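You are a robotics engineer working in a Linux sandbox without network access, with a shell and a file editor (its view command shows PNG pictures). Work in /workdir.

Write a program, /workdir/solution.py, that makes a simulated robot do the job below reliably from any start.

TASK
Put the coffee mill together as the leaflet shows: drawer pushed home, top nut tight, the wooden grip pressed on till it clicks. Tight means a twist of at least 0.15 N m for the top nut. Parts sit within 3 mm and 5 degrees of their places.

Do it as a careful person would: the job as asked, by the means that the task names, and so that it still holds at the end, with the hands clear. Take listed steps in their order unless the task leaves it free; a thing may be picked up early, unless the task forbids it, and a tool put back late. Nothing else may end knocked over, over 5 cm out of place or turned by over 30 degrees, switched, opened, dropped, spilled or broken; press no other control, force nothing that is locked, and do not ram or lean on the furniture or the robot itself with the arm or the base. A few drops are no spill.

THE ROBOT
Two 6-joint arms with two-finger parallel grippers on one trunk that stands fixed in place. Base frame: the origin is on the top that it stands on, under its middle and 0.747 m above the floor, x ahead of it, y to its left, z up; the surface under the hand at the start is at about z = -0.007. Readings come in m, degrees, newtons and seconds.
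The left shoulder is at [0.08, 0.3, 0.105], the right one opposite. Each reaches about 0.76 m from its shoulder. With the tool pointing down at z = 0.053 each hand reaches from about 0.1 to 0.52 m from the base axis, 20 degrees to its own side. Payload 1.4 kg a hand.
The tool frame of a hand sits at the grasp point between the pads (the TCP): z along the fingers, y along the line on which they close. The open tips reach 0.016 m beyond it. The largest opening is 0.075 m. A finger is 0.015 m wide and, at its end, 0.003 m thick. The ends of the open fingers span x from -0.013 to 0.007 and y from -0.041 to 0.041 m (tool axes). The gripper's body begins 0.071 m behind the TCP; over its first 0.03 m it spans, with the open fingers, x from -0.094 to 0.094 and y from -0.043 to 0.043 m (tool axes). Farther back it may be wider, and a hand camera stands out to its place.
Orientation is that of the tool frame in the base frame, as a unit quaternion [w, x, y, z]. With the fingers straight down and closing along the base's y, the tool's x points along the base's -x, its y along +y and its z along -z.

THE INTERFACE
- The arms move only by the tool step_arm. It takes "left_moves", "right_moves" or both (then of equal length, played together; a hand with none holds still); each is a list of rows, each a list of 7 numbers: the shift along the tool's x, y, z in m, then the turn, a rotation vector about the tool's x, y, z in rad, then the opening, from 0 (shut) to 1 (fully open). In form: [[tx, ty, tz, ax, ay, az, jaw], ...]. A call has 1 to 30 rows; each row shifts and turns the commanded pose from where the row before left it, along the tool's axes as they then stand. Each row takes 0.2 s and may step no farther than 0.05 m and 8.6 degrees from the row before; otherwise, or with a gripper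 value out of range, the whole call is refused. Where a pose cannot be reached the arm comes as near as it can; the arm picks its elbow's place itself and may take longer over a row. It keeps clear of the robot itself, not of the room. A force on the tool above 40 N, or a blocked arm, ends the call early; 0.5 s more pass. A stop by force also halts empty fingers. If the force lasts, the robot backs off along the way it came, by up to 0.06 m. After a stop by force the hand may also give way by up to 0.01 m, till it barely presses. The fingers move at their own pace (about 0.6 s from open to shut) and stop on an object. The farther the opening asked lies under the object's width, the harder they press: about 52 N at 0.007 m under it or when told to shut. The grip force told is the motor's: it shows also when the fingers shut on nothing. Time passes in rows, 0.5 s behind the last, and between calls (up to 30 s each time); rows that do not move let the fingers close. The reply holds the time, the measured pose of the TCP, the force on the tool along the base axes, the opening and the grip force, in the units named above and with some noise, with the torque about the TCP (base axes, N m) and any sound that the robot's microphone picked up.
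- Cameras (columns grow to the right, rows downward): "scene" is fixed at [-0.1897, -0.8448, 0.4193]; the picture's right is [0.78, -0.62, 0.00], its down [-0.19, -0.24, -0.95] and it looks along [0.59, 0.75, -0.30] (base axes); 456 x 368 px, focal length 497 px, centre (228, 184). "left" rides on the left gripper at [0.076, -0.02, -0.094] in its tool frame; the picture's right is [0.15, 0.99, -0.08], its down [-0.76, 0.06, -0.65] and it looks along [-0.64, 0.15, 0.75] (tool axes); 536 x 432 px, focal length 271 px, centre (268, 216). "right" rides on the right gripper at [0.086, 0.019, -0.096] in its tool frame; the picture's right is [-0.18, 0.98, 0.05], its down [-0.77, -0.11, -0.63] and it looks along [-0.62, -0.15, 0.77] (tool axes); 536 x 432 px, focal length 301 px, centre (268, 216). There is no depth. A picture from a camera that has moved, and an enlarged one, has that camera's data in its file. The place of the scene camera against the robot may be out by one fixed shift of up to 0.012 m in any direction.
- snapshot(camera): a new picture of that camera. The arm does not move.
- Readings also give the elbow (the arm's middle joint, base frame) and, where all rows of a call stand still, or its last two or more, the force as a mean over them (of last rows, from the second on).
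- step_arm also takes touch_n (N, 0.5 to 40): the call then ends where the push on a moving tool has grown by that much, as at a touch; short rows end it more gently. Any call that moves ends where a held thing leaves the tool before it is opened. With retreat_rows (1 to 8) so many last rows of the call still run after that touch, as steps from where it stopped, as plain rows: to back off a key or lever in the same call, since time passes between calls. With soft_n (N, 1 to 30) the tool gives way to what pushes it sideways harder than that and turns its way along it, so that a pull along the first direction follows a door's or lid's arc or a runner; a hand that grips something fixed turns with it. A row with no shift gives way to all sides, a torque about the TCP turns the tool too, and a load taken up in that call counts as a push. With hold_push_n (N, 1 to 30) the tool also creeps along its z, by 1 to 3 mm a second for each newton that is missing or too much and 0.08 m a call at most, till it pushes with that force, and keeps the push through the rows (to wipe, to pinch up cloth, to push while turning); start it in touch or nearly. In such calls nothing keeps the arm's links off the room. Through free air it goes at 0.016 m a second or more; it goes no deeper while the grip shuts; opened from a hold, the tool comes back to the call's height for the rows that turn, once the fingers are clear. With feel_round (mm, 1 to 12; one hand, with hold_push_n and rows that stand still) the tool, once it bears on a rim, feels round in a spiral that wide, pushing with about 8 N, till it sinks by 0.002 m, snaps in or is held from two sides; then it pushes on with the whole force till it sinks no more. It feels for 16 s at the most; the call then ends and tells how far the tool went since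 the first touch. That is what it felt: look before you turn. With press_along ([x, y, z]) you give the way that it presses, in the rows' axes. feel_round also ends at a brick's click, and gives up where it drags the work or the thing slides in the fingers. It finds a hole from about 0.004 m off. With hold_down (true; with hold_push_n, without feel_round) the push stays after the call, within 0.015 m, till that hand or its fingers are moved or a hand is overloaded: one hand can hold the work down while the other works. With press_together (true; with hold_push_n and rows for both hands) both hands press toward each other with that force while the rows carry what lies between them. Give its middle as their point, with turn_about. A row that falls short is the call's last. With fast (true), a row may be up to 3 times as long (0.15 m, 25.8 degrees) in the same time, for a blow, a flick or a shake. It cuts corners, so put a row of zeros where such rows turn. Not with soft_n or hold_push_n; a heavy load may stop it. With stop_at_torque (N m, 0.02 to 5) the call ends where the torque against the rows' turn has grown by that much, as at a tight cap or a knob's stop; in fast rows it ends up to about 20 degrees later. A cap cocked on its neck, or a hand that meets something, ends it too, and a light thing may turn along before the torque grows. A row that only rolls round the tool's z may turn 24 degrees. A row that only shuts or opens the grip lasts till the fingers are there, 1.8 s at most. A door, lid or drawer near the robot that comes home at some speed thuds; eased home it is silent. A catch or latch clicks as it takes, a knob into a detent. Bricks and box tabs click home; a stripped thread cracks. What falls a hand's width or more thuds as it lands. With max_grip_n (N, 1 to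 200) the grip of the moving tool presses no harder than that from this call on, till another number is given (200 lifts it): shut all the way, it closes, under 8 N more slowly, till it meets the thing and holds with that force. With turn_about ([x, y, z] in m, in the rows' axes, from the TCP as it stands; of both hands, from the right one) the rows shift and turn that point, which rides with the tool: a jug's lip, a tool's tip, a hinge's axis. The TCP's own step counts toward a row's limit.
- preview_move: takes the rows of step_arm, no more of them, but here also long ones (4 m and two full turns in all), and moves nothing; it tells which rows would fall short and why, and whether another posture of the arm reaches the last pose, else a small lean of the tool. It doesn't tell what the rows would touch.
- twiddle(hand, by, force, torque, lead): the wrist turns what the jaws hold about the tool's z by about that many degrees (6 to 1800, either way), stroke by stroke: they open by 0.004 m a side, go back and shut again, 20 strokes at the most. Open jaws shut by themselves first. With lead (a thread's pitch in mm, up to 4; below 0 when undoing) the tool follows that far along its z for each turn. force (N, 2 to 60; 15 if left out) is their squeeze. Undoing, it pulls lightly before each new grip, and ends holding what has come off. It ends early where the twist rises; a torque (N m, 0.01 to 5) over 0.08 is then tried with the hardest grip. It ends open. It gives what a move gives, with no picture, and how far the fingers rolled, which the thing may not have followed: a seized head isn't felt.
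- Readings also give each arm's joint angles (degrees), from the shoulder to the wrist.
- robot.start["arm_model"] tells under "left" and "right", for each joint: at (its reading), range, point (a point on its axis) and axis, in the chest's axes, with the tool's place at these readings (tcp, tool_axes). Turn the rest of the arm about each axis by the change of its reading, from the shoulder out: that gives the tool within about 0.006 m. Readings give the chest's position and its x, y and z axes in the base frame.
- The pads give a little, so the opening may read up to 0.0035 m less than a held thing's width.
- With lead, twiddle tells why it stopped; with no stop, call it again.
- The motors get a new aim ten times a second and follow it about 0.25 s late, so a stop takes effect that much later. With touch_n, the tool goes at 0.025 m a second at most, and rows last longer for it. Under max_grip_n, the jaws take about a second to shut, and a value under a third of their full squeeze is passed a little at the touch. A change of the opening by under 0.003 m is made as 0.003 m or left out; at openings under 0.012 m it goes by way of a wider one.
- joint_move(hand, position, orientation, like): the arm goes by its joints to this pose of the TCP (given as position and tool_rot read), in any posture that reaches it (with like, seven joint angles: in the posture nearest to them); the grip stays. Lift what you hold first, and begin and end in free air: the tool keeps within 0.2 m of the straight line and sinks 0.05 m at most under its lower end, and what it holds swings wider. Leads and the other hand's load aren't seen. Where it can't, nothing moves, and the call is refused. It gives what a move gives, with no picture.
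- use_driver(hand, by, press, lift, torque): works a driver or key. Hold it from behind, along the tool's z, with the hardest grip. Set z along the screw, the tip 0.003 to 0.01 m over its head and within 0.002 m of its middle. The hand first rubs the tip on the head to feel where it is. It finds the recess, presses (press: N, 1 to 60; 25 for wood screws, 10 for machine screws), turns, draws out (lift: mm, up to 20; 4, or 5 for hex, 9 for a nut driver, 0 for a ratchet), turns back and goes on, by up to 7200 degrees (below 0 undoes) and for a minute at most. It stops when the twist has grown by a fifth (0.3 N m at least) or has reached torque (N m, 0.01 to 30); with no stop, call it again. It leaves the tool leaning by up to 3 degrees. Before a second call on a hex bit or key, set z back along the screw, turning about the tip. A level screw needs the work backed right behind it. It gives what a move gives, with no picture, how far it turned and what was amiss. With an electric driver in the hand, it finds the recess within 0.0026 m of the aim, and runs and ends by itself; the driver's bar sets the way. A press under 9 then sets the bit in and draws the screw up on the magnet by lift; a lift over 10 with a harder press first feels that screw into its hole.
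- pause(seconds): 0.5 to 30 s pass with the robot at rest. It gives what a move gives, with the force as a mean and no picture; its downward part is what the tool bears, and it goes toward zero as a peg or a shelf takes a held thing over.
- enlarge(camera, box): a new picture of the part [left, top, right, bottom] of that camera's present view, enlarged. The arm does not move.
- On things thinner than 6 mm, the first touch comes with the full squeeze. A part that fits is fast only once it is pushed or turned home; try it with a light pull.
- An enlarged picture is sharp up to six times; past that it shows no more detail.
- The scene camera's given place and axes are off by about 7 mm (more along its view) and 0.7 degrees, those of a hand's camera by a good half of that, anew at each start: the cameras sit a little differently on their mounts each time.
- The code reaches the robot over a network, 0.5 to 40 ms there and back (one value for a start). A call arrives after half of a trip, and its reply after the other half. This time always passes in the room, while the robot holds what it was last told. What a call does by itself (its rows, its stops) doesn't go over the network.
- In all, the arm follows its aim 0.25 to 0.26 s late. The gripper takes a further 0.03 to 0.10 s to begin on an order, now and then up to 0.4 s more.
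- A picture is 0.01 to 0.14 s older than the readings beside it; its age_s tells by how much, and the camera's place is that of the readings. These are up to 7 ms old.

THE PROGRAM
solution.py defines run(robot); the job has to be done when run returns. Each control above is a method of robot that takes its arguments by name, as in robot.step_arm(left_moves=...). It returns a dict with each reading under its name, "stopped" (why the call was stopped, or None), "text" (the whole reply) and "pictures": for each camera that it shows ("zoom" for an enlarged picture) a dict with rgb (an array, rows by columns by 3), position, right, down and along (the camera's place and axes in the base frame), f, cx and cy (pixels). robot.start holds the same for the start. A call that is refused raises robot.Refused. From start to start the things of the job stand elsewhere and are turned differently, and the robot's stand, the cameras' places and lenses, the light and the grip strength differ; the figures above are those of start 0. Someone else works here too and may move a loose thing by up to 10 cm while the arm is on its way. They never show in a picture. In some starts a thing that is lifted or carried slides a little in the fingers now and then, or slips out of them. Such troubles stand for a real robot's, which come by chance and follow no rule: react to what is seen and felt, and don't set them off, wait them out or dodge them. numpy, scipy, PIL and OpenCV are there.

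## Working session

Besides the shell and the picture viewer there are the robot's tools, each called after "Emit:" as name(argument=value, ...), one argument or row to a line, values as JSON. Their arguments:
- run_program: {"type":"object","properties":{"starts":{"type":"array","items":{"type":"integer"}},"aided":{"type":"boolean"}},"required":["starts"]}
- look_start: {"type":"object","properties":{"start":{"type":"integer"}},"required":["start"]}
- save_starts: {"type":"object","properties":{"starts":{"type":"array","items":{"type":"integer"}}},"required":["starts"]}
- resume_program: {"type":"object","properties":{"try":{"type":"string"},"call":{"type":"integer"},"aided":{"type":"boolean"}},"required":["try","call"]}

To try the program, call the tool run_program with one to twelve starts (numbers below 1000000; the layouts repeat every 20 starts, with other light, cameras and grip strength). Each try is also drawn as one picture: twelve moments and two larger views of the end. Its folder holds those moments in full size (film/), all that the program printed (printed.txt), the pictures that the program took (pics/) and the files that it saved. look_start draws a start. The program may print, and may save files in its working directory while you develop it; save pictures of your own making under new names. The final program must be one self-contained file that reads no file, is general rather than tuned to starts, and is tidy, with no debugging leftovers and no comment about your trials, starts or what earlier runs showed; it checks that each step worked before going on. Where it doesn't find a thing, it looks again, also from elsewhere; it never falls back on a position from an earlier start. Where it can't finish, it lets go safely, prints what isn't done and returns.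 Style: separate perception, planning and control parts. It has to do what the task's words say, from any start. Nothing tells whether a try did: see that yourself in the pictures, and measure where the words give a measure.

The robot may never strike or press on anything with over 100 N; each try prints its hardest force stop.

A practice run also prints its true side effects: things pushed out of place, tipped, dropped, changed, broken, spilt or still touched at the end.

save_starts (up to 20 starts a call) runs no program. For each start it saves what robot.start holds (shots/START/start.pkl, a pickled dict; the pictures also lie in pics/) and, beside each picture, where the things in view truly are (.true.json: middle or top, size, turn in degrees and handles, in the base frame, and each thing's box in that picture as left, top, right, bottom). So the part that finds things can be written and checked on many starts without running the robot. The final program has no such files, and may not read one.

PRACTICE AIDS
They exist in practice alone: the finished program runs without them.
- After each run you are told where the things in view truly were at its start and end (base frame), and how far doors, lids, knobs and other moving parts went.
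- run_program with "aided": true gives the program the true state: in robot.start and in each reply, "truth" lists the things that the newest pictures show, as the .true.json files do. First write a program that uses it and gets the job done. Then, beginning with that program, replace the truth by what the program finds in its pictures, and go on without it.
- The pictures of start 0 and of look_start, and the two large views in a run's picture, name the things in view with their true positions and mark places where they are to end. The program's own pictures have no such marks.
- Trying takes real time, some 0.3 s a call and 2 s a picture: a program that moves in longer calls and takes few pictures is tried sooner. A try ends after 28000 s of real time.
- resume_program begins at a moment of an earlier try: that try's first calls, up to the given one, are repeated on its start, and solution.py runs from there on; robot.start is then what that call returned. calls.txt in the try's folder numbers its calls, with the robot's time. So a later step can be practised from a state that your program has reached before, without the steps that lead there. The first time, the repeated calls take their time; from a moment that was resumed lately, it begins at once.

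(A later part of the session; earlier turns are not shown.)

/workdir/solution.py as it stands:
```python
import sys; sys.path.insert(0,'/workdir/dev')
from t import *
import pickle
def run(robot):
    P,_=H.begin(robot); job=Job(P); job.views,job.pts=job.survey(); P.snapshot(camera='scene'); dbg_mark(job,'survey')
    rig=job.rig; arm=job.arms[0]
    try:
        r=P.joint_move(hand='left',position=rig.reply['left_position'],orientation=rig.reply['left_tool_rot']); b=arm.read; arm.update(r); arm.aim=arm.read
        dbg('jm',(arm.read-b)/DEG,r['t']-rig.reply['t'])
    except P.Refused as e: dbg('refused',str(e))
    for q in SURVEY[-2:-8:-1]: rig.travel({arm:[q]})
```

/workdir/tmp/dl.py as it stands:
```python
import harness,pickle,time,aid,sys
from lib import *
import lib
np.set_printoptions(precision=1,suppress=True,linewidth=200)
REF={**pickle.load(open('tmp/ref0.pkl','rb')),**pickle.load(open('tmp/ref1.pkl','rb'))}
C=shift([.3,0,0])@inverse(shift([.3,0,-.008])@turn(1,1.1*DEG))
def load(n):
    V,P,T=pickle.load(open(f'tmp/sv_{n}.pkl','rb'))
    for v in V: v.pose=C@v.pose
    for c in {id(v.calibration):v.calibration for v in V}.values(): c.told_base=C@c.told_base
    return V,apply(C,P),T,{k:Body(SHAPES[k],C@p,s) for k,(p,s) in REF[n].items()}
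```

```bash
cd /workdir && cat src/36_room.py src/40_scene.py src/42_tracking.py src/21_shapes.py; cat tmp/p3.py tmp/d5.py
```

```text
# ---------------------------------------------------------------------------
# Perception: everything but the mill's parts
# ---------------------------------------------------------------------------

def disc(radius):
    steps = np.arange(-int(radius), int(radius) + 1)
    return np.hypot(*np.meshgrid(steps, steps)) <= radius


def boards(points):
    """Points that fill each flat, upright thing on which many of the given points lie."""
    points = points[points[:, 2] > 0.05]
    labels = connected_components(cdist(points, points) < 0.06, directed=False)[1]
    filled = [np.zeros((0, 3))]
    for label in np.flatnonzero(np.bincount(labels) >= 25):
        group = points[labels == label]
        for tolerance in (30 * MM, 12 * MM, 6 * MM):
            middle = group.mean(0)
            normal = np.linalg.svd(group - middle, full_matrices=False)[2][2]
            off = np.abs((group - middle) @ normal)
            group = group[off <= max(tolerance, np.median(off))]
        if np.median(off) < 3 * MM and abs(normal[2]) < 0.8:
            level = unit(np.cross(normal, UP))
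            axes = np.array([level, np.cross(level, normal)])
            flat = (group - middle) @ axes.T
            area = np.array([flat.min(0) - [0.02, 0.08], flat.max(0) + 0.02])
            filled.append(middle + ground_cells(area, 4 * MM)[..., :2].reshape(-1, 2) @ axes)
    return np.vstack(filled)


class Room:
    """Where the table is bare, and how high things may stand elsewhere."""
    CELL = 5 * MM

    def __init__(self, views, points, parts):
        self.cells = ground_cells(WORK_AREA, self.CELL)
        strengths = []
        for view in views:
            mask, pixels = view.open_area(), view.project(self.cells)[0]
            for body in parts:
                view.blank(mask, body.skin(), 4)
            steep = norm(self.cells - view.pose[:3, 3], axis=-1) < 2.6 * view.pose[2, 3]
            strength = np.sqrt(sample(gradients(view), pixels)[..., ::2].sum(-1))
            strengths.append(np.where(steep & (sample(mask, pixels) == 255), strength, np.inf))
        rank = (0.35 * np.isfinite(strengths).sum(0, keepdims=True)).astype(int)
        self.busy = np.take_along_axis(np.sort(strengths, axis=0), rank, 0)[0] > 4
        self.table = np.zeros_like(self.busy)
        points = points[np.min([body.distance(points) for body in parts], axis=0) > 20 * MM]
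        self.points = np.vstack([points[(cdist(points, points) < 0.04).sum(1) > 3], boards(points)])
        self.admit(parts)

    def admit(self, parts):
        """Takes the ground under some parts for bare table, and works out the maps."""
        for body in parts:
            self.table |= self.footprint(body.skin())
        from_parts = ndimage.distance_transform_edt(~self.table) * self.CELL
        busy = self.busy & (from_parts > 14 * MM)
        solid = ndimage.binary_opening(ndimage.binary_closing(busy, disc(2.5)), disc(2.3))
        busy &= solid | (from_parts > 35 * MM)  # thin streaks beside a part are its shadow
        labels = ndimage.label(busy, np.ones((3, 3)))[0]
        busy &= np.bincount(labels.ravel())[labels] > 8
        labels = ndimage.label(~(busy | ndimage.binary_closing(busy, disc(2.5))) | self.table)[0]
        bare = np.isin(labels, labels[self.table])
        inside = ndimage.distance_transform_edt(~bare) * self.CELL
        self.heights = np.where(bare, 0, np.clip(1.4 * (inside - 15 * MM), 20 * MM, 0.25))
        rows, columns, _ = self.index(self.points).round().astype(int)
        within = (rows >= 0) & (rows < bare.shape[0]) & (columns >= 0) & (columns < bare.shape[1])
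        np.maximum.at(self.heights, (rows[within], columns[within]), self.points[within, 2])
        feet = [base[:3, 3] + [0, 0.1 * SIDES[side], 0] for side, base in ARM_BASES.items()]
        surely_table = self.footprint(np.vstack([self.cells[self.table], feet]))
        self.space = np.minimum(ndimage.distance_transform_edt(self.heights < 8 * MM),
                                16 - ndimage.distance_transform_edt(~surely_table) + ndimage.distance_transform_edt(surely_table)) * self.CELL
        free = np.arange(0, 0.45, self.CELL) >= self.heights[..., None] - 2 * MM
        self.field = (ndimage.distance_transform_edt(free) * self.CELL).astype(np.float32) - 2 * MM

    def index(self, points):
        return np.moveaxis((points - self.cells[0, 0]) / self.CELL, -1, 0)

    def footprint(self, points):
        hull = cv2.convexHull(self.index(points)[1::-1].T.round().astype(np.int32))
        return cv2.fillConvexPoly(np.zeros(self.busy.shape, np.uint8), hull, 1) > 0

    def distance(self, points):
        return ndimage.map_coordinates(self.field, self.index(points), order=1, mode="nearest")

    def bare(self, spots):
        """How far the table is bare all round each spot."""
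        return ndimage.map_coordinates(self.space, self.index(spots)[:2], order=1)
# ---------------------------------------------------------------------------
# Perception: the scene
# ---------------------------------------------------------------------------

@dataclass
class Looks:
    """How a part shows in the pictures."""
    support: float  # the share of its edges that the pictures have to confirm
    period: int = 1  # the turn (degrees) after which its outline is much the same
    twins: int = 1  # how many turns are easily taken for each other
    tint: tuple = None


LOOKS = {  # in the order in which they are looked for
    "mill": Looks(0.38, 90, 4),
    "hopper": Looks(0.33),
    "lid": Looks(0.48),
    "drawer": Looks(0.42, 360, 2),
    "crank": Looks(0.42, 360, 2, (-1.35, -0.04, -0.12)),
    "collar": Looks(0.42, tint=(-0.35, 0.15, 0.7)),
    "holder": Looks(0.55, 90, tint=(-0.3, 0.13, 0.16)),
    "grip": Looks(0.55, 360, 2, (-0.4, 0.26, 0.36)),
    "nut": Looks(0.45, tint=(-0.25, 0.17, 0.72)),
    "ring": Looks(0.34, 180, tint=(-1.05, 0, 0)),
    "shaft": Looks(0.4, 360)}
TINT_SPREAD = np.array([0.35, 0.08, 0.16])
SHAFT_IN_HOLDER = 6.3 * MM


def settled(body):
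    """The body's pose, raised or lowered till it rests on the table."""
    edges = body.shape.edges
    return lifted(body.pose, -(apply(body.pose, edges[:, :3] * body.scale)[:, 2] - edges[:, 13] * body.scale).min())


def doorway(x, y, z):
    return (np.abs(x) < 31) & (y < -43) & (z > 14) & (z < 50)


class Scene:
    """Where the parts are, in a frame whose z = 0 is the table."""

    def __init__(self):
        self.parts = {}
        self.room = None
        self.stack = []  # the mill and the parts that are on it

    def name_of(self, body):
        return next(name for name, part in self.parts.items() if part is body)

    def group(self, name):
        """A part, and those that go wherever it goes."""
        if name == "mill" and self.stack:
            return self.stack
        if name in ("holder", "shaft") and "shaft" in self.parts:
            holder, shaft = self.parts["holder"], self.parts["shaft"]
            if holder.distance(shaft.point([(0, 0, 5)]))[0] < -8 * MM:
                return [holder, shaft] if name == "holder" else [shaft, holder]
        return [self.parts[name]] if name in self.parts else []

    def spindle(self):
        """The parts on the mill that turn with its shaft."""
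        return [self.parts[name] for name in ("shaft", "collar", "crank", "nut", "grip") if self.parts[name] in self.stack]

    def put(self, name, pose):
        motion = pose @ inverse(self.parts[name].pose)
        for body in self.group(name):
            body.pose = motion @ body.pose

    def search(self, name, volume, tips=None):
        """The best match for a part that lies on the table, tipped by one of some angles, or None."""
        looks, others = LOOKS[name], [body for body in self.parts.values() if body not in self.group(name)]
        best, best_score = None, looks.support
        for tip in tips or RESTS[name][:1]:
            model = Body(SHAPES[name], turn(1, tip * DEG), self.parts["mill"].scale if "mill" in self.parts else 1.0)
            model.pose = settled(model)
            step = 3 * MM / norm(model.corners()[0] - model.middle())
            for pose in volume.candidates(model, np.arange(0, (360 if tip % 180 else looks.period) * DEG, step)):
                middle = model.at(pose).middle()
                views = nearest_views(volume.views, middle, 20 if name == "mill" else 9)
                if len(views) < 2 or any(other.distance(middle[None])[0] < 4 * MM for other in others):
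                    continue
                odd = norm((tint(model.at(pose), views) - looks.tint) / TINT_SPREAD) if looks.tint else 0
                for yaw in np.arange(looks.twins if odd < 7 else 0) * 2 * np.pi / looks.twins:
                    body = model.at(about(middle, turn(2, yaw)) @ pose)
                    freedom = Freedom([body], spread(3, 2, 0, 5 if tip % 180 or looks.period > 1 else 0), middle)
                    fit = Fit([body], views, [freedom], others, 0.015 * ("mill" not in self.parts)).run()
                    score = fit.support() - 0.06 * max(odd - 2, 0)
                    if name == "mill":
                        confirmed, visible = fit.tally(where=doorway)
                        score += 0.3 * (confirmed - 0.35 * visible) / (visible + 40)
                    dbg("candidate", name, middle / MM, fit.support(), 0.06 * max(odd - 2, 0), score if name == "mill" else "", level=3)  #DBG
                    if score > best_score:
                        best, best_score = body, score
        dbg("search", name, best_score, None if best is None else best.middle() / MM)  #DBG
        return best

    def level(self, views, calibrations):
        """Fits the table's plane and the parts' common scale, and makes that plane z = 0."""
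        bodies = list(self.parts.values())
        height = np.median([(body.pose - settled(body))[2, 3] for body in bodies])
        table = Body(None, shift([0.3, 0, height]))
        for body in bodies:
            body.pose = lifted(settled(body), height)
        freedoms = [Freedom([table, *bodies], spread(0, 2, 0.4, 0))] + [Freedom([b], spread(1.5, 0, 0, 1.5)) for b in bodies]
        for _ in range(2):
            Fit(bodies, views, freedoms, scale_spread=0.015).run(search=False)
        change = shift([0.3, 0, 0]) @ inverse(table.pose)
        for thing in (*bodies, *views):
            thing.pose = change @ thing.pose
        for calibration in calibrations:
            calibration.told_base = change @ calibration.told_base
        dbg("level", to_twist(table.pose)[2:] / [MM, DEG, DEG, DEG], "scale %.4f" % bodies[0].scale)  #DBG
        return change


RESTS = {name: [0] for name in LOOKS} | {"grip": [77]}
# ---------------------------------------------------------------------------
# Perception: close looks
#
# The first view is that of the working hand. Its camera stays fixed in a fit,
# so that all poses come out as that arm sees them.
# ---------------------------------------------------------------------------

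def lugs(x, y, z):
    return (np.abs(x) > 21) & (np.abs(y) < 4)


def flats(x, y, z):
    return (z > 118.6) & (z < 129.8)


def yaw_spread(name, degrees):
    return 0 if name in ROUND else degrees


def refit_standing(scene, name, views, hands):
    """Refines the pose of a part on the table, with all that goes with it; tells whether it is there."""
    body, group = scene.parts[name], scene.group(name)
    yaw = 4 if lean(body.pose) > 20 * DEG else yaw_spread(name, 3)
    freedoms = [Freedom(group, spread(2.5, 0.6, 0, yaw), body.middle()), *camera_freedoms(views[1:])]
    bodies, scan = [body], {}
    if name == "shaft" and len(group) > 1:
        bodies = group
        freedoms.append(Freedom([body], spread(0.5, 0.5, 1.2, 0)))
    if name == "ring":
        scan = {"yaws": np.arange(-90, 90, 15) * DEG, "where": lugs}
    return best_fit(bodies, views, freedoms, [*scene.parts.values(), *hands], LOOKS[name].support, **scan) is not None


def stack_freedoms(scene, pivot, along=()):
    """How the stack may be off as a whole, and how its shaft may lean and turn."""
    freedoms = [Freedom([*scene.stack, *along], spread(1.5, 1, 0, 0.7), pivot)]
    if scene.spindle():
        held_upright = scene.parts["hopper"] in scene.stack
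        freedoms.append(Freedom(scene.spindle(), spread(0.3, 0.2, 0.3 if held_upright else 1.5, 2.5 * held_upright)))
    return freedoms


def refit_held(scene, name, pad, views, hands, targets=()):
    """Refines how a part sits in the hand, and where the things that it goes onto are; tells whether all show."""
    held = scene.parts[name]
    freedoms = [Freedom([held], spread(1.2, 1.2, 2, yaw_spread(name, 2)), pad), *camera_freedoms(views[1:])]
    if targets:
        freedoms += stack_freedoms(scene, pad)
    fit = best_fit([held, *targets], views, freedoms, [*scene.stack, *hands], LOOKS[name].support - 0.05)
    return fit is not None and all(fit.support(target) > 0.25 for target in targets[:1])


def refit_mounted(scene, name, views, hands, yaws=(), where=None):
    """Refines the pose of a part on the mill against the parts under it; tells whether it is there."""
    body = scene.parts[name]
    under = [other for other in scene.stack if other is not body]
    freedoms = [Freedom([body], spread(1, 1.5, 2, yaw_spread(name, 4))), *camera_freedoms(views[1:]),
                Freedom([*under, body], spread(1.5, 1, 0, 0.7))]
    return best_fit([body, *under], views, freedoms, hands, LOOKS[name].support - 0.08, yaws, where) is not None
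SHAPES = {
    "mill": Shape(
        Block((-62.7, 62.7), (-54, 62.7), (3.5, 13), 2.5),
        *(Lathe([(0, 0), (7, 0), (7, 3.5), (0, 3.5)], (x, y, 0)) for x in (-47, 47) for y in (-42, 47)),
        Block((-60.8, 60.8), (-60.8, 60.8), (79, 90), 2.5, bore=31),
        Block((-53, -29.5), (-53, 53), (13, 79)),
        Block((29.5, 53), (-53, 53), (13, 79)),
        Block((-29.5, 29.5), (-53, -44), (49, 79)),
        Block((-29.5, 29.5), (44, 53), (13, 79)),
        Lathe([(16, 79), (32, 79), (32, 90), (29.3, 90), (29.3, 101), (27.4, 103), (22.1, 103), (21, 101.9),
               (21, 90), (16, 90)], slot=4.5),
        Block((-29.5, 29.5), (-8, 8), (58, 68), bore=5.5),
        Lathe([(3.9, 58), (7, 58), (7, 68), (3.9, 68)])),
    "drawer": Shape(
        Block((-28.5, 28.5), (0, 7.3), (0, 34.7)),
        *(prism([(23.8 * side, 7.3), (28.3 * side, 7.3), (28.3 * side, 91), (26.3 * side, 96.8),
                 (23.8 * side, 96.8)], (0, 32.8)) for side in (1, -1)),
        Block((-23.8, 23.8), (92.1, 96.8), (0, 31)),
        Block((-23.8, 23.8), (7.3, 92.1), (0, 3.8)),
        Lathe([(0, 0), (3.2, 0), (3.2, 5), (7.4, 9.6), (7.4, 14.4), (4.5, 17.4), (0, 17.4)], (0, 0, 18.5), np.pi / 2)),
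    "holder": Shape(Block((-28.6, 28.6), (-28.6, 28.6), (0, 24.7), 1.5)),
    "shaft": Shape(
        Lathe([(0, 0), (3, 0), (3, 20.7), (13.2, 20.7), (13.2, 24), (5.6, 47.6), (4.8, 47.6), (4.8, 118.5),
               (0, 118.5)]),
        Convex(hexagon(7.6, (118.5, 127.4)) + hexagon(5.5, (129.9,))),
        Lathe([(0, 129.9), (2.9, 129.9), (2.9, 138.4), (1.9, 140), (0, 140)])),
    "ring": Shape(
        Lathe([(15, 0), (20.6, 0), (20.6, 21), (17.6, 21), (12.9, 2.6)]),
        Block((20, 27.5), (-2.6, 2.6), (3, 11)),
        Block((-27.5, -20), (-2.6, 2.6), (3, 11))),
    "hopper": Shape(
        Lathe([(30.3, 0), (33.7, 0), (33.7, 22.7), (39.1, 33), (42, 46), (42.9, 61), (40.8, 61), (40, 46), (37.1, 34),
               (30.3, 23)]),
        Lathe([(5.4, 39), (9.9, 39), (9.9, 50), (5.4, 50)])),
    "lid": Shape(Lathe([(5.5, 5.8), (37, 5.8), (37, 0), (39.5, 0), (39.5, 5.8), (43.7, 5.8), (43.7, 8.7), (11.4, 8.7),
                        (11.4, 22), (5.5, 22)])),
    "collar": Shape(Lathe([(5.2, 0), (14, 0), (14, 10.7), (6.3, 10.7), (5.2, 9.6)])),
    "crank": Shape(
        Lathe([(4.2, 0), (10.5, 0), (10.5, 11.2), (4.2, 11.2)]),
        Block((9, 74), (-5.5, 5.5), (0.3, 7.3), 0.8),
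        Lathe([(0, 0), (8.3, 0), (8.3, 8.1), (2.9, 8.1), (2.9, 25.7), (1.8, 27.5), (0, 27.5)], (80.2, 0, 0))),
    "nut": Shape(Lathe([(0, 0), (8, 0), (8, 4.6), (11.7, 4.6), (11.7, 15.8), (10.1, 18.1), (0, 18.1)])),
    "grip": Shape(Lathe([(0, 0), (8.5, 0), (8.1, 6), (11.5, 14), (12.9, 19.5), (13, 26), (10.2, 31.5), (5.2, 34.4),
                         (0, 34.4)])),
}
ROUND = ("hopper", "lid", "collar", "nut")  # parts that look the same from every side
from dl import *
import os
VERB=int(os.environ.get('V',0))
class A(Arm):
    def __init__(s,side,cal):
        s.side=side; s.calibration=cal; s.play=np.zeros(6); s.gap=s.opening=0; s.load=None; s._q=SURVEY[-1]*[SIDES[side],1,1,1,SIDES[side],SIDES[side]]
    q=property(lambda s:s._q)
def scene(n):
    S=harness.Un(open(f'tmp/sc_{n}.pkl','rb')).load(); V=load(n)[0]
    arms=[A(v.side,v.calibration) for v in V[:2]]; return S,arms,Planner(S,arms)
def play(S,arms,pl):
    out=[]; parts=S.parts
    def do(n,m,tag=''):
        if m is None: out.append('%s%s:NONE!!'%(tag,n)); return
        T=m.stations[-1]@m.grasp
        out.append('%s%s:%s%.1f'%(tag,n[:3],m.arm.side[0].upper(),m.cost))
        if VERB: print('  ',n,m.arm.side,'cost %.1f'%m.cost,m.stations[-1][:3,3]/MM,'yaw %.0f'%(heading(m.stations[-1][:3,0])/DEG),'pitch %.0f'%(np.arcsin(-T[2,0])/DEG),(m.arm.joints_at(parts[n].pose@m.grasp)/DEG).round(),(m.arm.joints_at(T)/DEG).round())
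        parts[n].pose=m.stations[-1]
    fixed={'holder','shaft'}
    for _ in range(9):
        site,way=pl.site(fixed)
        if way:
            m=pl.aside(way[0],site); do(way[0],m,'>')
            if m is None: fixed.add(way[0])
        elif not np.allclose(site,parts['mill'].pose):
            m=pl.mill_move(site); do('mill',m,'>')
            if m is None: break
        else: break
    out.append('@%.0f,%.0f,%.0f'%(*parts['mill'].pose[:2,3]*100,heading(parts['mill'].pose[:3,0])/DEG))
    for n in 'drawer shaft ring hopper lid collar crank nut grip'.split():
        m=pl.fitting(n)
        if (m is None or m.cost>4.5) and n!='shaft':
            r=pl.aside(n,parts['mill'].pose)
            if m is None or r and r.cost<m.cost: do(n,r,'>'); m=pl.fitting(n)
        do(n,m)
        if m is None: parts[n].pose=ways_for(n,parts)[0][0,-1]
        S.stack.append(parts[n])
        x={'drawer':pl.push,'nut':pl.nut_work,'grip':pl.clamp}.get(n)
        if x:
            w=x(); out.append('(NONE!!)' if w is None else '(%s%.1f)'%(w.arm.side[0],w.cost))
            if n=='nut' and w: parts['crank'].pose=shift(parts['crank'].pose[:3,3])@turn(2,w.azimuth+10*DEG); out[-1]+='%.0f'%(w.azimuth/DEG)
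    return ' '.join(out)
if __name__=='__main__':
  for n in map(int,sys.argv[1:]):
    t=time.time()
    try: print(n,play(*scene(n)),'%.0fs'%(time.time()-t),flush=True)
    except Trouble as e: print(n,e)
from dl import *
log=[]; lib.dbg=lambda *a,**k: log.append(a)
for n in map(int,sys.argv[1:]):
    V,P,T,R=load(n); t0=time.time(); E=EdgeVolume(V,WORK_AREA); line=[]; S=Scene()
    for k in list(LOOKS)[:-1]:
        log.clear(); b=S.parts[k]=S.search(k,E)
        if b is None: print(k,log)
        d=norm((b.middle()-R[k].middle())[:2]); dy=wrap(heading(b.pose[:3,0])-heading(R[k].pose[:3,0]),{'holder':np.pi/2,'ring':np.pi}.get(k,2*np.pi))/DEG*(k not in ROUND)
        oth=max([a[3]-a[4] for a in log[:-1] if norm(a[2]*MM-b.middle())>.015],default=0)
        line.append('%s%s %02.0f/%02.0f'%(k[:3],' !d%.0f y%.0f'%(d/MM,dy) if d>.003 or abs(dy)>6 else '',log[-1][2]*100,oth*100))
        if k=='nut': line.append(str([a[2][:2].round() for a in log[:-1] if a[3]-a[4]==oth and oth>.5]))
        if k=='mill': line.append(str(np.sort([int(100*a[5]) for a in log[:4]])))
    P=apply(S.level(V,{id(v.calibration):v.calibration for v in V}.values()),P)
    S.parts['shaft']=Body(SHAPES['shaft'],lifted(S.parts['holder'].pose,SHAFT_IN_HOLDER),S.parts['holder'].scale)
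    S.room=Room(V,P,list(S.parts.values())); S.stack=[S.parts['mill']]
    print(n,' '.join(line),'%.0fs'%(time.time()-t0),flush=True)
    harness.Pk(open(f'tmp/sc_{n}.pkl','wb')).dump(S)
```

```bash
cd /workdir && cat dev/harness.py dev/t.py dev/aid.py build.py lg tmp/ov.py; cat src/22_gripper.py
```

```text
"""dev only: logging, overlays, checkpoints"""
import sys,os,pickle,time,traceback,copy,glob
import lib,draw,aid
from lib import *
np.set_printoptions(precision=1,suppress=True,linewidth=200)
class Proxy:
    def __init__(s,robot,n=0): s.r=robot; s.n=n; s.start=robot.start; s.Refused=robot.Refused; s.truth={}; s.t=0; s.last=robot.start; s.note(robot.start)
    def note(s,r):
        s.t=r.get('t',s.t)
        for t in r.get('truth',[]): s.truth[t['name'] if t['name'] not in('tube cap','leaflet') else (t['name'],*np.round(t['centre'],2))]=t
    def __getattr__(s,name):
        if name.startswith('__'): raise AttributeError(name)
        def f(**k):
            s.n+=1
            r=getattr(s.r,name)(**k); s.note(r); s.last=r
            odd=[l for l in r['text'].split('\n') if l.strip() and not l.startswith(('t:','left_','right_','chest','truth','left joints allow','right joints allow'))]
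            if name not in('snapshot','enlarge') and odd and odd!=['Done.']: dbg('TEXT',' | '.join(odd)[:400],level=2)
            return r
        return f
P=None; LOG=None; NFIT=[0]; KEEP=os.environ.get('KEEP',1)
def fmt(x): return '%.2f'%x if isinstance(x,(float,np.floating)) else str(x)
def dbg(*a,level=1):
    line='%d %.0fs '%(P.n,P.t)+' '.join(map(fmt,a))
    LOG.write(line+'\n'); LOG.flush()
    if level<1: print(line)
def dbg_state(rig,paths):
    for arm,p in paths.items():
        r=rig.reply; T=arm.tool
        dbg('  ',arm.side[0],'at',T[:3,3]/MM,'miss',(T[:3,3]-arm.pose_at(p[-1])[:3,3])/MM,'dq',(arm.q-p[-1])/DEG,'F',np.array(r[arm.side+'_ft_force']),'gap %.1f'%(arm.gap/MM),level=3)
def name_of(b): return next((n for n,s in SHAPES.items() if s is b.shape),'x')
def dbg_fit(fit):
    NFIT[0]+=1; tag='f%04d_%d_%s'%(P.n,NFIT[0],'_'.join(name_of(b) for b in fit.bodies[:2]))
    dbg('fit',tag,' '.join('%s %.2f'%(name_of(b),fit.support(b)) for b in fit.bodies),'|',*[(fit.state*fit.spread)[6*k:6*k+6]/[MM,MM,MM,DEG,DEG,DEG] for k in range(min(4,len(fit.freedoms)))],level=2)
    if len(fit.views)<=5:
        cv2.imwrite(tag+'.jpg',draw.pack([draw.overlay(fit,v) for v in fit.views],1700)[...,::-1],[cv2.IMWRITE_JPEG_QUALITY,90])
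class Pk(pickle.Pickler):
    def persistent_id(s,o):
        if isinstance(o,Proxy): return 'robot'
        if isinstance(o,Shape): return next((n for n,x in SHAPES.items() if x is o),None)
class Un(pickle.Unpickler):
    def persistent_load(s,i): return P if i=='robot' else SHAPES[i]
def _vs(self): return {**self.__dict__,'cache':{}}
lib.View.__getstate__=_vs
def dbg_mark(job,name):
    dbg('MARK',name,level=1)
    Pk(open('ck_%04d.pkl'%P.n,'wb')).dump((job,P.truth,{k:v for k,v in P.start.items()}))
def rel(name,ref='mill'):
    """true pose of a part against the mill, from the truth (mm, deg)"""
    if not P.truth: return ''
    t,m=P.truth[aid.NAMES[name]],P.truth[aid.NAMES[ref]]; M=aid.truth_body(ref,m,m['size'][2]/.103)
    return 'TRUE %s c=%s yaw %.0f tilt %.0f z %s'%(name,apply(inverse(M.pose),t['centre'])/MM,wrap(t['yaw']-m['yaw'],360),t.get('tilt',0),(np.array(t['foot_top_z'])-m['foot_top_z'][0])/MM)
def begin(robot,resume=None):
    global P,LOG
    P=Proxy(robot,resume[1] if resume else 0); LOG=open('log.txt','w')
    lib.dbg,lib.dbg_fit,lib.dbg_state,lib.dbg_mark,lib.dbg_true=dbg,dbg_fit,dbg_state,dbg_mark,rel
    if not hasattr(lib,'_patched'): draw.patch(lib); lib._patched=1
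    if resume:
        job,P.truth,P.start=Un(open(glob.glob('/workdir/runs/%03d*/ck_%04d.pkl'%resume if isinstance(resume[0],int) else '/workdir/runs/%s/ck_%04d.pkl'%resume)[0],'rb')).load()
        return P,job
    return P,None
import harness as H, aid
from lib import *
from harness import dbg,dbg_mark,rel
def start(robot,resume=None):
    P,job=H.begin(robot,resume)
    if job is None:
        job=Job(P); views,pts=job.survey(); aid.find(job.scene,views,P.truth,pts)
        job.scene.level(views,[a.calibration for a in job.arms]); job.scene.stack.append(job.parts['mill']); dbg_mark(job,'surveyed')
    return P,job
"""dev only: initial guesses from the truth"""
import lib,time
from lib import *
NAMES={'mill':'mill body','drawer':'mill drawer','holder':'burr holder','shaft':'burr shaft','ring':'ring burr','hopper':'copper hopper','lid':'hopper lid','collar':'thrust collar','crank':'crank','nut':'top nut','grip':'crank grip'}
def truth_body(n,t,s):
    sh=SHAPES[n]; T=shift(t['centre'])@turn(2,t['yaw']*DEG)
    if n=='grip': T=T@turn(1,77*DEG)
    return Body(sh,T@shift(-(sh.low+sh.high)/2*s),s)
class BoxRoom:
    def __init__(self,truth,P):
        H=np.zeros((100,180))
        X,Y=np.meshgrid(np.arange(100)*.01-.15,np.arange(180)*.01-.9,indexing='ij')
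        for k,t in truth.items():
            if t['name'] in NAMES.values() or t['name']=='leaflet': continue
            c,s=np.cos(t['yaw']*DEG),np.sin(t['yaw']*DEG); dx,dy=X-t['centre'][0],Y-t['centre'][1]
            m=(abs(c*dx+s*dy)<t['size'][0]/2+.003)&(abs(c*dy-s*dx)<t['size'][1]/2+.003); H[m]=np.maximum(H[m],t['foot_top_z'][1]+.005)
        for k,t in truth.items():
            if t['name']=='leaflet':
                c,s=np.cos(t['yaw']*DEG),np.sin(t['yaw']*DEG); dx,dy=X-t['centre'][0],Y-t['centre'][1]; u=(c*dy-s*dx)/t['size'][1]+.5
                m=(abs(c*dx+s*dy)<t['size'][0]/2)&(u>0)&(u<1); H[m]=np.maximum(H[m],u[m]*t['foot_top_z'][1]+.01)
        self.D=ndimage.distance_transform_edt(np.arange(60)*.01>=H[...,None])*.01-.005
    def distance(self,p):
        return ndimage.map_coordinates(self.D,np.moveaxis((p+[.15,.9,0])/.01,-1,0),order=1,mode='nearest')
    def bare(self,p): return np.minimum(self.distance(p+[0,0,.004]),.42-abs(p[:,1]))
def find(scene,views,truth,P):
    for n,N in NAMES.items():
        best=None
        for a in (np.arange(8)*45*DEG if n=='grip' else [0]):
            t=dict(truth[N]); t['yaw']+=a/DEG; b=truth_body(n,t,1.)
            vs=sorted([v for v in views if v.contains(v.project(b.corners().mean(0))[0],10)],key=lambda v:norm(v.pose[:3,3]-b.pose[:3,3]))[:10]
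            F=Fit([b],vs,[Freedom([b],spread(6,3,0,20 if n=='grip' else 2),b.corners().mean(0))],scale_spread=.015*(n=='mill')).run()
            if best is None or F.support()>best[0]: best=F.support(),b
        scene.parts[n]=best[1]; lib.dbg('found',n,'%.2f'%best[0],best[1].pose[:3,3]/MM,level=2)
    for b in scene.parts.values(): b.scale=scene.parts['mill'].scale
    scene.room=BoxRoom(truth,P)
"""build.py -> dev/lib.py (with #DBG lines); build.py final -> solution.py without them."""
import glob,sys,re
text='\n\n'.join(open(f).read().rstrip('\n')+'\n' for f in sorted(glob.glob('/workdir/src/*.py')))
open('/workdir/dev/lib.py','w').write(text+'\n\ndef dbg(*a,**k): pass\n\n\ndef dbg_fit(*a,**k): pass\n\n\ndef dbg_state(*a,**k): pass\ndef dbg_mark(*a,**k): pass\ndef dbg_true(*a,**k): return str()\n')
if sys.argv[1:]==['final']:
    open('/workdir/solution.py','w').write(''.join(l for l in text.splitlines(True) if '#DBG' not in l))
#!/bin/bash
# lg RUN FROMCALL [grep -v pattern]
awk -v n=${2:-0} '$1>=n' $(ls -d /workdir/runs/$1* | head -1)/log.txt | grep -Ev "^[0-9]+ [0-9]+s (learn|pulse${3:+|$3})" | sed -E 's/  */ /g; s/\[ /[/g; s/ \]/]/g; s/ [0-9]+s / /; s/([ [-])0\.([0-9])/\1.\2/g; s/-?0\.([] ])/0\1/g' | cut -c1-${W:-200}
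import sys,glob,cv2,numpy as np
sys.path.insert(0,'/workdir/dev'); import draw
run=sorted(glob.glob('/workdir/runs/%s*'%sys.argv[1]))[0]
ims=[cv2.imread(f) for c in sys.argv[2:] for f in sorted(glob.glob('%s/f%04d_*.jpg'%(run,int(c))))]
cv2.imwrite('/workdir/tmp/m.png',draw.pack(ims,1650))
FINGER_SECTIONS = [  # tool z, then the ranges of x and of y from the pad outward (mm)
    (16, (-3, 5.8), (0, 2.7)), (-11, (-28, 7), (0.9, 6)), (-34, (-58, 7), (1.6, 16)), (-54, (-94, 7), (2.2, 23))]
FINGERS = [Shape(*(Convex([(x, sign * y, z) for z, xs, ys in pair for x in xs for y in ys])
                   for pair in itertools.pairwise(FINGER_SECTIONS))) for sign in (1, -1)]
PALM = Shape(Block((-98, 10), (-62, 62), (-86, -54)))
MOTOR = Shape(Lathe([(0, -195), (29, -195), (29, -86), (0, -86)], (-44, 0, 0)))
FULL_GAP = 75 * MM
TIP = 16 * MM  # how far the fingers reach beyond the TCP


def gripper_bodies(tool, gap):
    """The two fingers, the palm and the motor of a gripper."""
    fingers = [Body(shape, tool @ shift([0, sign * gap / 2, 0])) for shape, sign in zip(FINGERS, (1, -1))]
    return fingers + [Body(PALM, tool), Body(MOTOR, tool)]
```

```bash
cd /workdir && sed -n 1,105p src/30_calibration.py; sed -n '/^class Body/,$p' src/20_solids.py; cat runs/027_start6/solution.py runs/030_start6/solution.py
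```

```text
# ---------------------------------------------------------------------------
# Perception: pictures and self-calibration
# ---------------------------------------------------------------------------

SAG = np.array([0, 0.04, 0.04, 0.33, 1.1, 1.5]) * DEG  # per N m of gravity torque
BACKLASH = np.array([0.17, 0.03, 0.03, 0.04, 0.06, 0.06]) * DEG
JOINT_NOISE = np.array([0.08, 0.04, 0.04, 0.05, 0.06, 0.06]) * DEG
ERROR_SPREAD = np.tile(np.r_[np.array([0.7, 0.5, 0.5, 2, 2, 2]) * DEG,  # joint offsets
                             [4 * MM] * 3, [0.4 * DEG] * 3,  # camera mount
                             [4 * MM] * 3, np.array([0.4, 0.4, 0.01]) * DEG], 2)  # arm base
ERRORS = len(ERROR_SPREAD)


@dataclass
class Calibration:
    """What turns an arm's motor readings into the true poses of its tool and camera."""
    side: str
    told_base: np.ndarray
    told_mount: np.ndarray
    errors: np.ndarray = field(default_factory=lambda: np.zeros(ERRORS // 2))

    @property
    def mount(self):
        return self.told_mount @ from_twist(self.errors[6:12])

    @property
    def base(self):
        return self.told_base @ from_twist(self.errors[12:])

    def joints(self, read, play):
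        return read + self.errors[:6] + SAG * gravity_torques(read) - BACKLASH * play


class View:
    """One hand camera picture, with the arm's state when it was taken."""

    def __init__(self, picture, calibration, read, play, gap):
        self.rgb = np.ascontiguousarray(picture["rgb"])
        self.f = picture["f"]
        self.centre = np.array([picture["cx"], picture["cy"]]) - 0.5
        self.size = np.array(self.rgb.shape[1::-1])
        self.side, self.calibration = calibration.side, calibration
        self.read, self.play, self.gap = read.copy(), play.copy(), gap
        self.cache = {}
        self.locate()

    def locate(self, joint_error=0.0):
        self.q = self.calibration.joints(self.read, self.play) + joint_error
        self.pose = self.calibration.base @ tool_pose(self.q) @ self.calibration.mount

    def gripper(self):
        """The fingers and the palm of the hand that carries the camera."""
        return gripper_bodies(self.pose @ inverse(self.calibration.mount), self.gap)[:3]

    def project(self, points):
        """Pixels and depths of base-frame points."""
        local = apply(inverse(self.pose), points)
        slopes = local[..., :2] / np.maximum(local[..., 2:], 0.1 * norm(local[..., :2], axis=-1, keepdims=True))
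        return slopes * self.f + self.centre, local[..., 2]

    def contains(self, pixels, margin=0):
        return np.all((pixels >= margin) & (pixels <= self.size - 1 - margin), -1)

    def open_area(self):
        """Mask of the pixels that the camera's own gripper doesn't cover."""
        mask = np.full(self.rgb.shape[:2], 255, np.uint8)
        for body in self.gripper():
            self.blank(mask, apply(body.pose, np.vstack([s.corners for s in body.shape.solids])), self.f / 15)
        return mask

    def blank(self, mask, points, margin):
        """Clears a mask within the outline of some points, and so many pixels around it."""
        pixels, depth = self.project(points)
        if depth.max() > 0.02:
            hull = cv2.convexHull(pixels.astype(np.int32))
            cv2.fillConvexPoly(mask, hull, 0)
            cv2.polylines(mask, [hull], True, 0, int(2 * margin))


def find_features(view):
    """Viewing rays (camera axes, z = 1) and descriptors of a picture's SIFT points."""
    grey = cv2.cvtColor(view.rgb, cv2.COLOR_RGB2GRAY)
    sift = cv2.SIFT_create(900, contrastThreshold=0.02, enable_precise_upscale=True)
    points, descriptors = sift.detectAndCompute(grey, view.open_area())
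    if len(points) < 5:
        return np.zeros((0, 3)), np.zeros((0, 128), np.float32)
    rays = (np.array([p.pt for p in points]) - view.centre) / view.f
    return np.c_[rays, np.ones(len(rays))], np.sqrt(descriptors / descriptors.sum(1, keepdims=True))


def match_features(descriptors):
    """Index pairs of distinctive mutual matches, counted through all pictures."""
    first = np.cumsum([0] + [len(d) for d in descriptors])
    pairs = [np.zeros((0, 2), int)]
    for i, j in itertools.combinations(range(len(descriptors)), 2):
        if len(descriptors[i]) and len(descriptors[j]):
            distance = 1 - descriptors[i] @ descriptors[j].T
            rows, best = np.arange(len(distance)), distance.argmin(1)
            mutual, nearest = distance.argmin(0)[best] == rows, distance[rows, best]
            distance[rows, best] = 1
            good = mutual & (nearest < 0.62 * distance.min(1))
            if good.sum() >= 8:
                pairs.append(np.c_[rows[good] + first[i], best[good] + first[j]])
    return np.vstack(pairs)

class Body:
    """A shape at some pose and scale."""
    shape: Shape
    pose: np.ndarray
    scale: float = 1.0

    def at(self, pose):
        return Body(self.shape, pose, self.scale)

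    def point(self, local_mm):
        return apply(self.pose, np.array(local_mm, float) * MM * self.scale)

    def middle(self):
        return apply(self.pose, (self.shape.low + self.shape.high) / 2 * self.scale)

    def skin(self):
        """Points spread evenly over the body."""
        return apply(self.pose, self.shape.skin * self.scale)

    def corners(self):
        return apply(self.pose, np.array(list(itertools.product(*zip(self.shape.low, self.shape.high)))) * self.scale)

    def distance(self, points):
        return self.shape.distance((points - self.pose[:3, 3]) @ self.pose[:3, :3] / self.scale) * self.scale

    def hides(self, points, eye):
        """Which of the points this body hides from the eye."""
        start = apply(inverse(self.pose), points) / self.scale
        way = apply(inverse(self.pose), eye) / self.scale - start
        length, way = norm(way, axis=1), unit(way) + 1e-12
        low, high = (self.shape.low - start) / way, (self.shape.high - start) / way
        gone = np.maximum(np.minimum(low, high).max(1), 0)
        end = np.minimum(np.maximum(low, high).min(1), length)
        hidden, live = np.zeros(len(points), bool), np.flatnonzero(gone < end)
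        for count in range(45):
            if not len(live):
                break
            free = self.shape.distance(start[live] + gone[live, None] * way[live])
            hidden[live] = free < 0
            gone[live] += np.maximum(free, (0.6 + 0.08 * count) * MM)
            live = live[(free >= 0) & (gone[live] < end[live])]
        return hidden
import sys; sys.path.insert(0,'/workdir/dev')
from t import *
import pickle
def run(robot):
    P,job=start(robot,(26,721)); rig=job.rig; nut=job.parts['nut']; arm,oth=job.arms
    back=heading(arm.calibration.base[:3,3]-nut.pose[:3,3])
    def tool(y): return pinch(nut.point((0,0,5)),back+np.asarray(y)*DEG,np.full(np.shape(y),30*DEG))
    y0=-52
    rig.drive({arm:arm.joints_at(tool(np.linspace(y0,50,2+int((52-y0)/8))[1:]))})
    T=tool(50); rig.trim(arm,T,apply(T,PAD),spread(1.5,2,2,3),tries=3)
    arm.opening=0; rig.drive({arm:np.array([arm.q]*5)},max_grip_n=200)
    for y in range(50,-50,-10):
        rig.drive({arm:arm.joints_at(tool(np.r_[np.linspace(y,y-10,5)[1:],[y-10]*3]))})
        v=rig.look(oth,np.vstack([nut.corners(),job.parts['collar'].corners()]))
        dbg('torque',np.array(rig.reply['left_wrist_torque'])*100,rig.reply['right_ft_force'],rig.reply['left_gripper_force'],'yaw %.1f'%(wrap(heading(arm.tool[:3,0])-back)/DEG),rel('nut'),rel('crank'))
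        if y in(30,10): dbg_mark(job,'x')
        if rig.reply['left_wrist_torque'][2]>1.2: break
import sys; sys.path.insert(0,'/workdir/dev')
from t import *
def run(robot):
    P,job=start(robot,(29,821)); rig=job.rig; oth,arm=job.arms; crank=job.parts['crank']; grip=job.parts['grip']
    oth.opening=0
    job.go(oth,job.planner.viewpoint(oth,grip.skin()[:12],.33,10*DEG,blockers=job.scene.stack[:1]))
    c=(grip.point((0,0,34.4))+crank.point((80.2,0,0)))/2
    yaw,roll=(a.ravel() for a in np.meshgrid(ALL_ROUND,[np.pi/2,-np.pi/2]))
    T=shift(c)@turn(2,yaw)@turn(1,np.pi/2)@turn(2,roll)@shift(-PAD)
    q=arm.joints_at(np.stack([T,T@shift([0,0,-.04])])); room=joint_room(q).min(0); ok=np.flatnonzero(room>5*DEG)
    cl=np.min([job.planner.clearance(arm,x[ok],.075,part=grip) for x in q],0)
    dbg(yaw[ok]/DEG,roll[ok]/DEG,room[ok]/DEG,cl/MM)
    k=ok[np.argmax(room[ok]*(cl>.008))]; arm.opening=.075
    job.go(arm,q[1,k]); rig.slide(arm,T[k]); rig.trim(arm,T[k],c,spread(1.2,1.2,2,2))
    dbg_mark(job,'clamp')
    for f in (5,12,25,45):
        arm.opening=0; rig.drive({arm:np.array([arm.q]*8)},max_grip_n=f)
        rig.look(oth,np.vstack([grip.corners(),crank.corners()])); dbg(f,rig.reply['right_gripper_force'],rel('grip'),rel('crank'))
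    rig.look(arm,np.vstack([grip.corners(),crank.corners()]))
    rig.set_gap(arm,.075); rig.slide(arm,T[k]@shift([0,0,-.04])); job.scene.stack.remove(grip); job.check('grip')
```

```bash
cd /workdir && python3 build.py && time ./par tmp/p3.py
```

```text
0 >rin:R1.2 >mil:R0.5 @26,-3,-120 >dra:L10.2 drawer:NONE!! (l3.0) sha:R0.0 rin:R2.0 hop:L0.0 lid:L0.3 col:R0.3 cra:R0.7 nut:R0.3 (r0.9)96 gri:R0.0 (l0.7) 12s
1 >gri:R2.1 >mil:R0.5 @26,-2,-75 >dra:L9.9 drawer:NONE!! (NONE!!) sha:R0.0 rin:R2.1 hop:L0.0 lid:L0.4 col:R2.1 cra:R0.5 nut:R0.3 (r0.7)97 gri:R0.0 (l1.1) 12s
2 >mil:R0.5 @24,-4,-120 >dra:L9.2 drawer:NONE!! (NONE!!) sha:R0.0 rin:R3.2 hop:L0.0 lid:L0.3 col:L0.3 cra:R0.3 nut:R0.2 (r0.6)93 >gri:R1.2 gri:R0.0 (l0.6) 16s
3 >col:L1.7 >mil:L0.8 @26,3,-60 >dra:L9.3 drawer:NONE!! (r2.9) sha:R0.0 rin:R1.7 hop:L0.0 lid:R0.3 col:L0.3 cra:R0.4 nut:R0.3 (l0.9)-86 gri:R0.3 (r0.3) 12s
4 >mil:R0.6 @26,-4,-75 >drawer:NONE!! drawer:NONE!! (NONE!!) sha:R0.0 rin:R2.3 hop:L0.1 lid:L0.7 col:R0.3 cra:R0.3 nut:R0.3 (r0.9)95 gri:R1.5 (r0.6) 21s
5 >mil:R0.6 @26,-3,-120 >dra:L9.9 drawer:NONE!! (NONE!!) sha:R0.2 rin:R1.9 hop:L0.0 lid:L0.3 col:R0.2 cra:R0.3 nut:R0.2 (r0.6)96 gri:L2.4 (l0.8) 8s
6 >dra:R4.8 >mil:R0.7 @26,2,180 dra:L1.3 (l1.3) sha:R0.0 rin:R2.2 hop:L0.0 lid:L0.3 col:R0.3 cra:R0.3 nut:R0.3 (r0.8)99 gri:R3.6 (r1.6) 3s
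7 >mil:R0.7 @24,0,-120 >dra:L9.6 drawer:NONE!! (NONE!!) sha:R0.2 rin:L1.5 hop:L0.0 lid:L0.5 col:R1.3 cra:R0.4 nut:L0.3 (r0.6)96 gri:L3.6 (l2.3) 21s
8 >drawer:NONE!! >lid:R2.6 >mil:R0.3 @26,-9,-60 >drawer:NONE!! drawer:NONE!! (r3.1) sha:R0.0 rin:R1.6 hop:R0.0 lid:R0.3 col:R0.2 cra:R0.3 nut:R0.3 (r0.9)81 gri:R1.0 (l0.0) 7s
9 >lid:R2.7 >mil:L0.5 @26,3,-60 >dra:L10.8 drawer:NONE!! (r2.8) sha:R0.0 rin:R2.1 hop:L0.1 lid:R0.3 col:R0.3 cra:R0.5 nut:R0.3 (l1.0)-86 gri:R1.6 (r0.2) 12s
10 >mil:L0.5 @24,2,-60 >dra:L9.3 drawer:NONE!! (r3.2) sha:R0.0 rin:R1.5 hop:L0.0 lid:R0.5 col:R0.3 cra:R0.3 nut:R0.3 (l0.7)-86 gri:R1.0 (r0.7) 17s
11 >mil:R2.2 @29,2,-60 dra:L3.2 (r1.4) sha:R0.1 rin:R1.9 hop:L0.0 lid:L0.3 col:R0.3 cra:R1.3 nut:R0.3 (l0.9)-81 gri:R2.5 (r0.0) 2s
12 >col:R2.3 >mil:R0.7 @29,-2,-165 >dra:L3.3 dra:L0.2 (l1.3) sha:R0.0 rin:R2.2 hop:L0.1 lid:L0.3 col:L0.3 cra:R0.3 nut:R0.3 (r1.0)101 gri:R1.9 (r0.1) 4s
13 >dra:R11.0 >mil:R0.9 @27,3,-60 >dra:R2.7 dra:R0.0 (r3.1) sha:R0.0 rin:R1.7 hop:L0.0 lid:L0.3 col:R0.3 cra:R0.4 nut:R0.3 (l0.8)-88 gri:R1.0 (r0.1) 11s
14 >nut:R1.6 >mil:R0.6 @26,-2,-120 >dra:L10.0 drawer:NONE!! (l3.2) sha:R0.0 rin:L3.6 hop:L1.1 lid:L0.3 col:R0.2 cra:R0.3 nut:R0.3 (r0.7)97 gri:R0.2 (l1.2) 15s
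15 >col:L1.6 >mil:R0.3 @29,-3,-120 >dra:R4.7 dra:R0.9 (l1.2) sha:R0.0 rin:R3.9 hop:L0.1 lid:L0.3 col:L0.3 >crank:NONE!! crank:NONE!! nut:R0.3 (r1.0)89 gri:R1.0 (r0.3) 8s
16 >rin:R1.9 >mil:L0.5 @26,0,-60 dra:L1.3 (r2.9) sha:L0.1 rin:R1.9 hop:L0.0 lid:L0.3 col:R0.3 cra:R0.3 nut:L0.5 (l0.8)-88 >grip:NONE!! grip:NONE!! (r0.5) 7s
17 >dra:R10.8 >rin:R1.6 >mil:L0.5 @26,3,-60 >dra:R9.2 drawer:NONE!! (r2.9) sha:R0.0 rin:R1.9 hop:L0.0 lid:L0.3 col:R0.3 cra:R0.8 nut:R0.3 (l1.0)-87 gri:R0.4 (r0.1) 20s
18 >mil:L0.7 @27,2,-60 >dra:L2.8 dra:R0.8 (r1.4) sha:R0.0 rin:R2.8 hop:L0.3 lid:L0.3 col:R0.7 cra:R0.3 nut:R0.3 (r0.7)101 gri:R1.5 (r1.1) 4s
19 >dra:R10.7 >mil:L2.2 @24,4,-60 >dra:R10.1 drawer:NONE!! (NONE!!) sha:R0.0 rin:R1.7 hop:L0.0 lid:L0.3 col:R3.3 cra:R1.5 nut:R0.4 (l1.1)-93 gri:R0.3 (r0.5) 15s
real	2m4.511s
user	3m39.024s
sys	0m1.503s
```

```bash
cd /workdir && cat tmp/d6.py; ./py tmp/d6.py
```

```text
from dl import *
ims=[]
for n in range(20):
    S=harness.Un(open(f'tmp/sc_{n}.pkl','rb')).load(); r=S.room
    im=cv2.applyColorMap(np.clip(r.heights*1000,0,255).astype(np.uint8),cv2.COLORMAP_TURBO); im[r.heights<.003]=255; im[r.table]=(0,160,255)
    ims.append(cv2.resize(im[::-1,::-1],None,fx=1.5,fy=1.5,interpolation=0))
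cv2.imwrite('tmp/m.png',np.vstack([np.hstack(ims[k:k+4]) for k in range(0,20,4)]))
```

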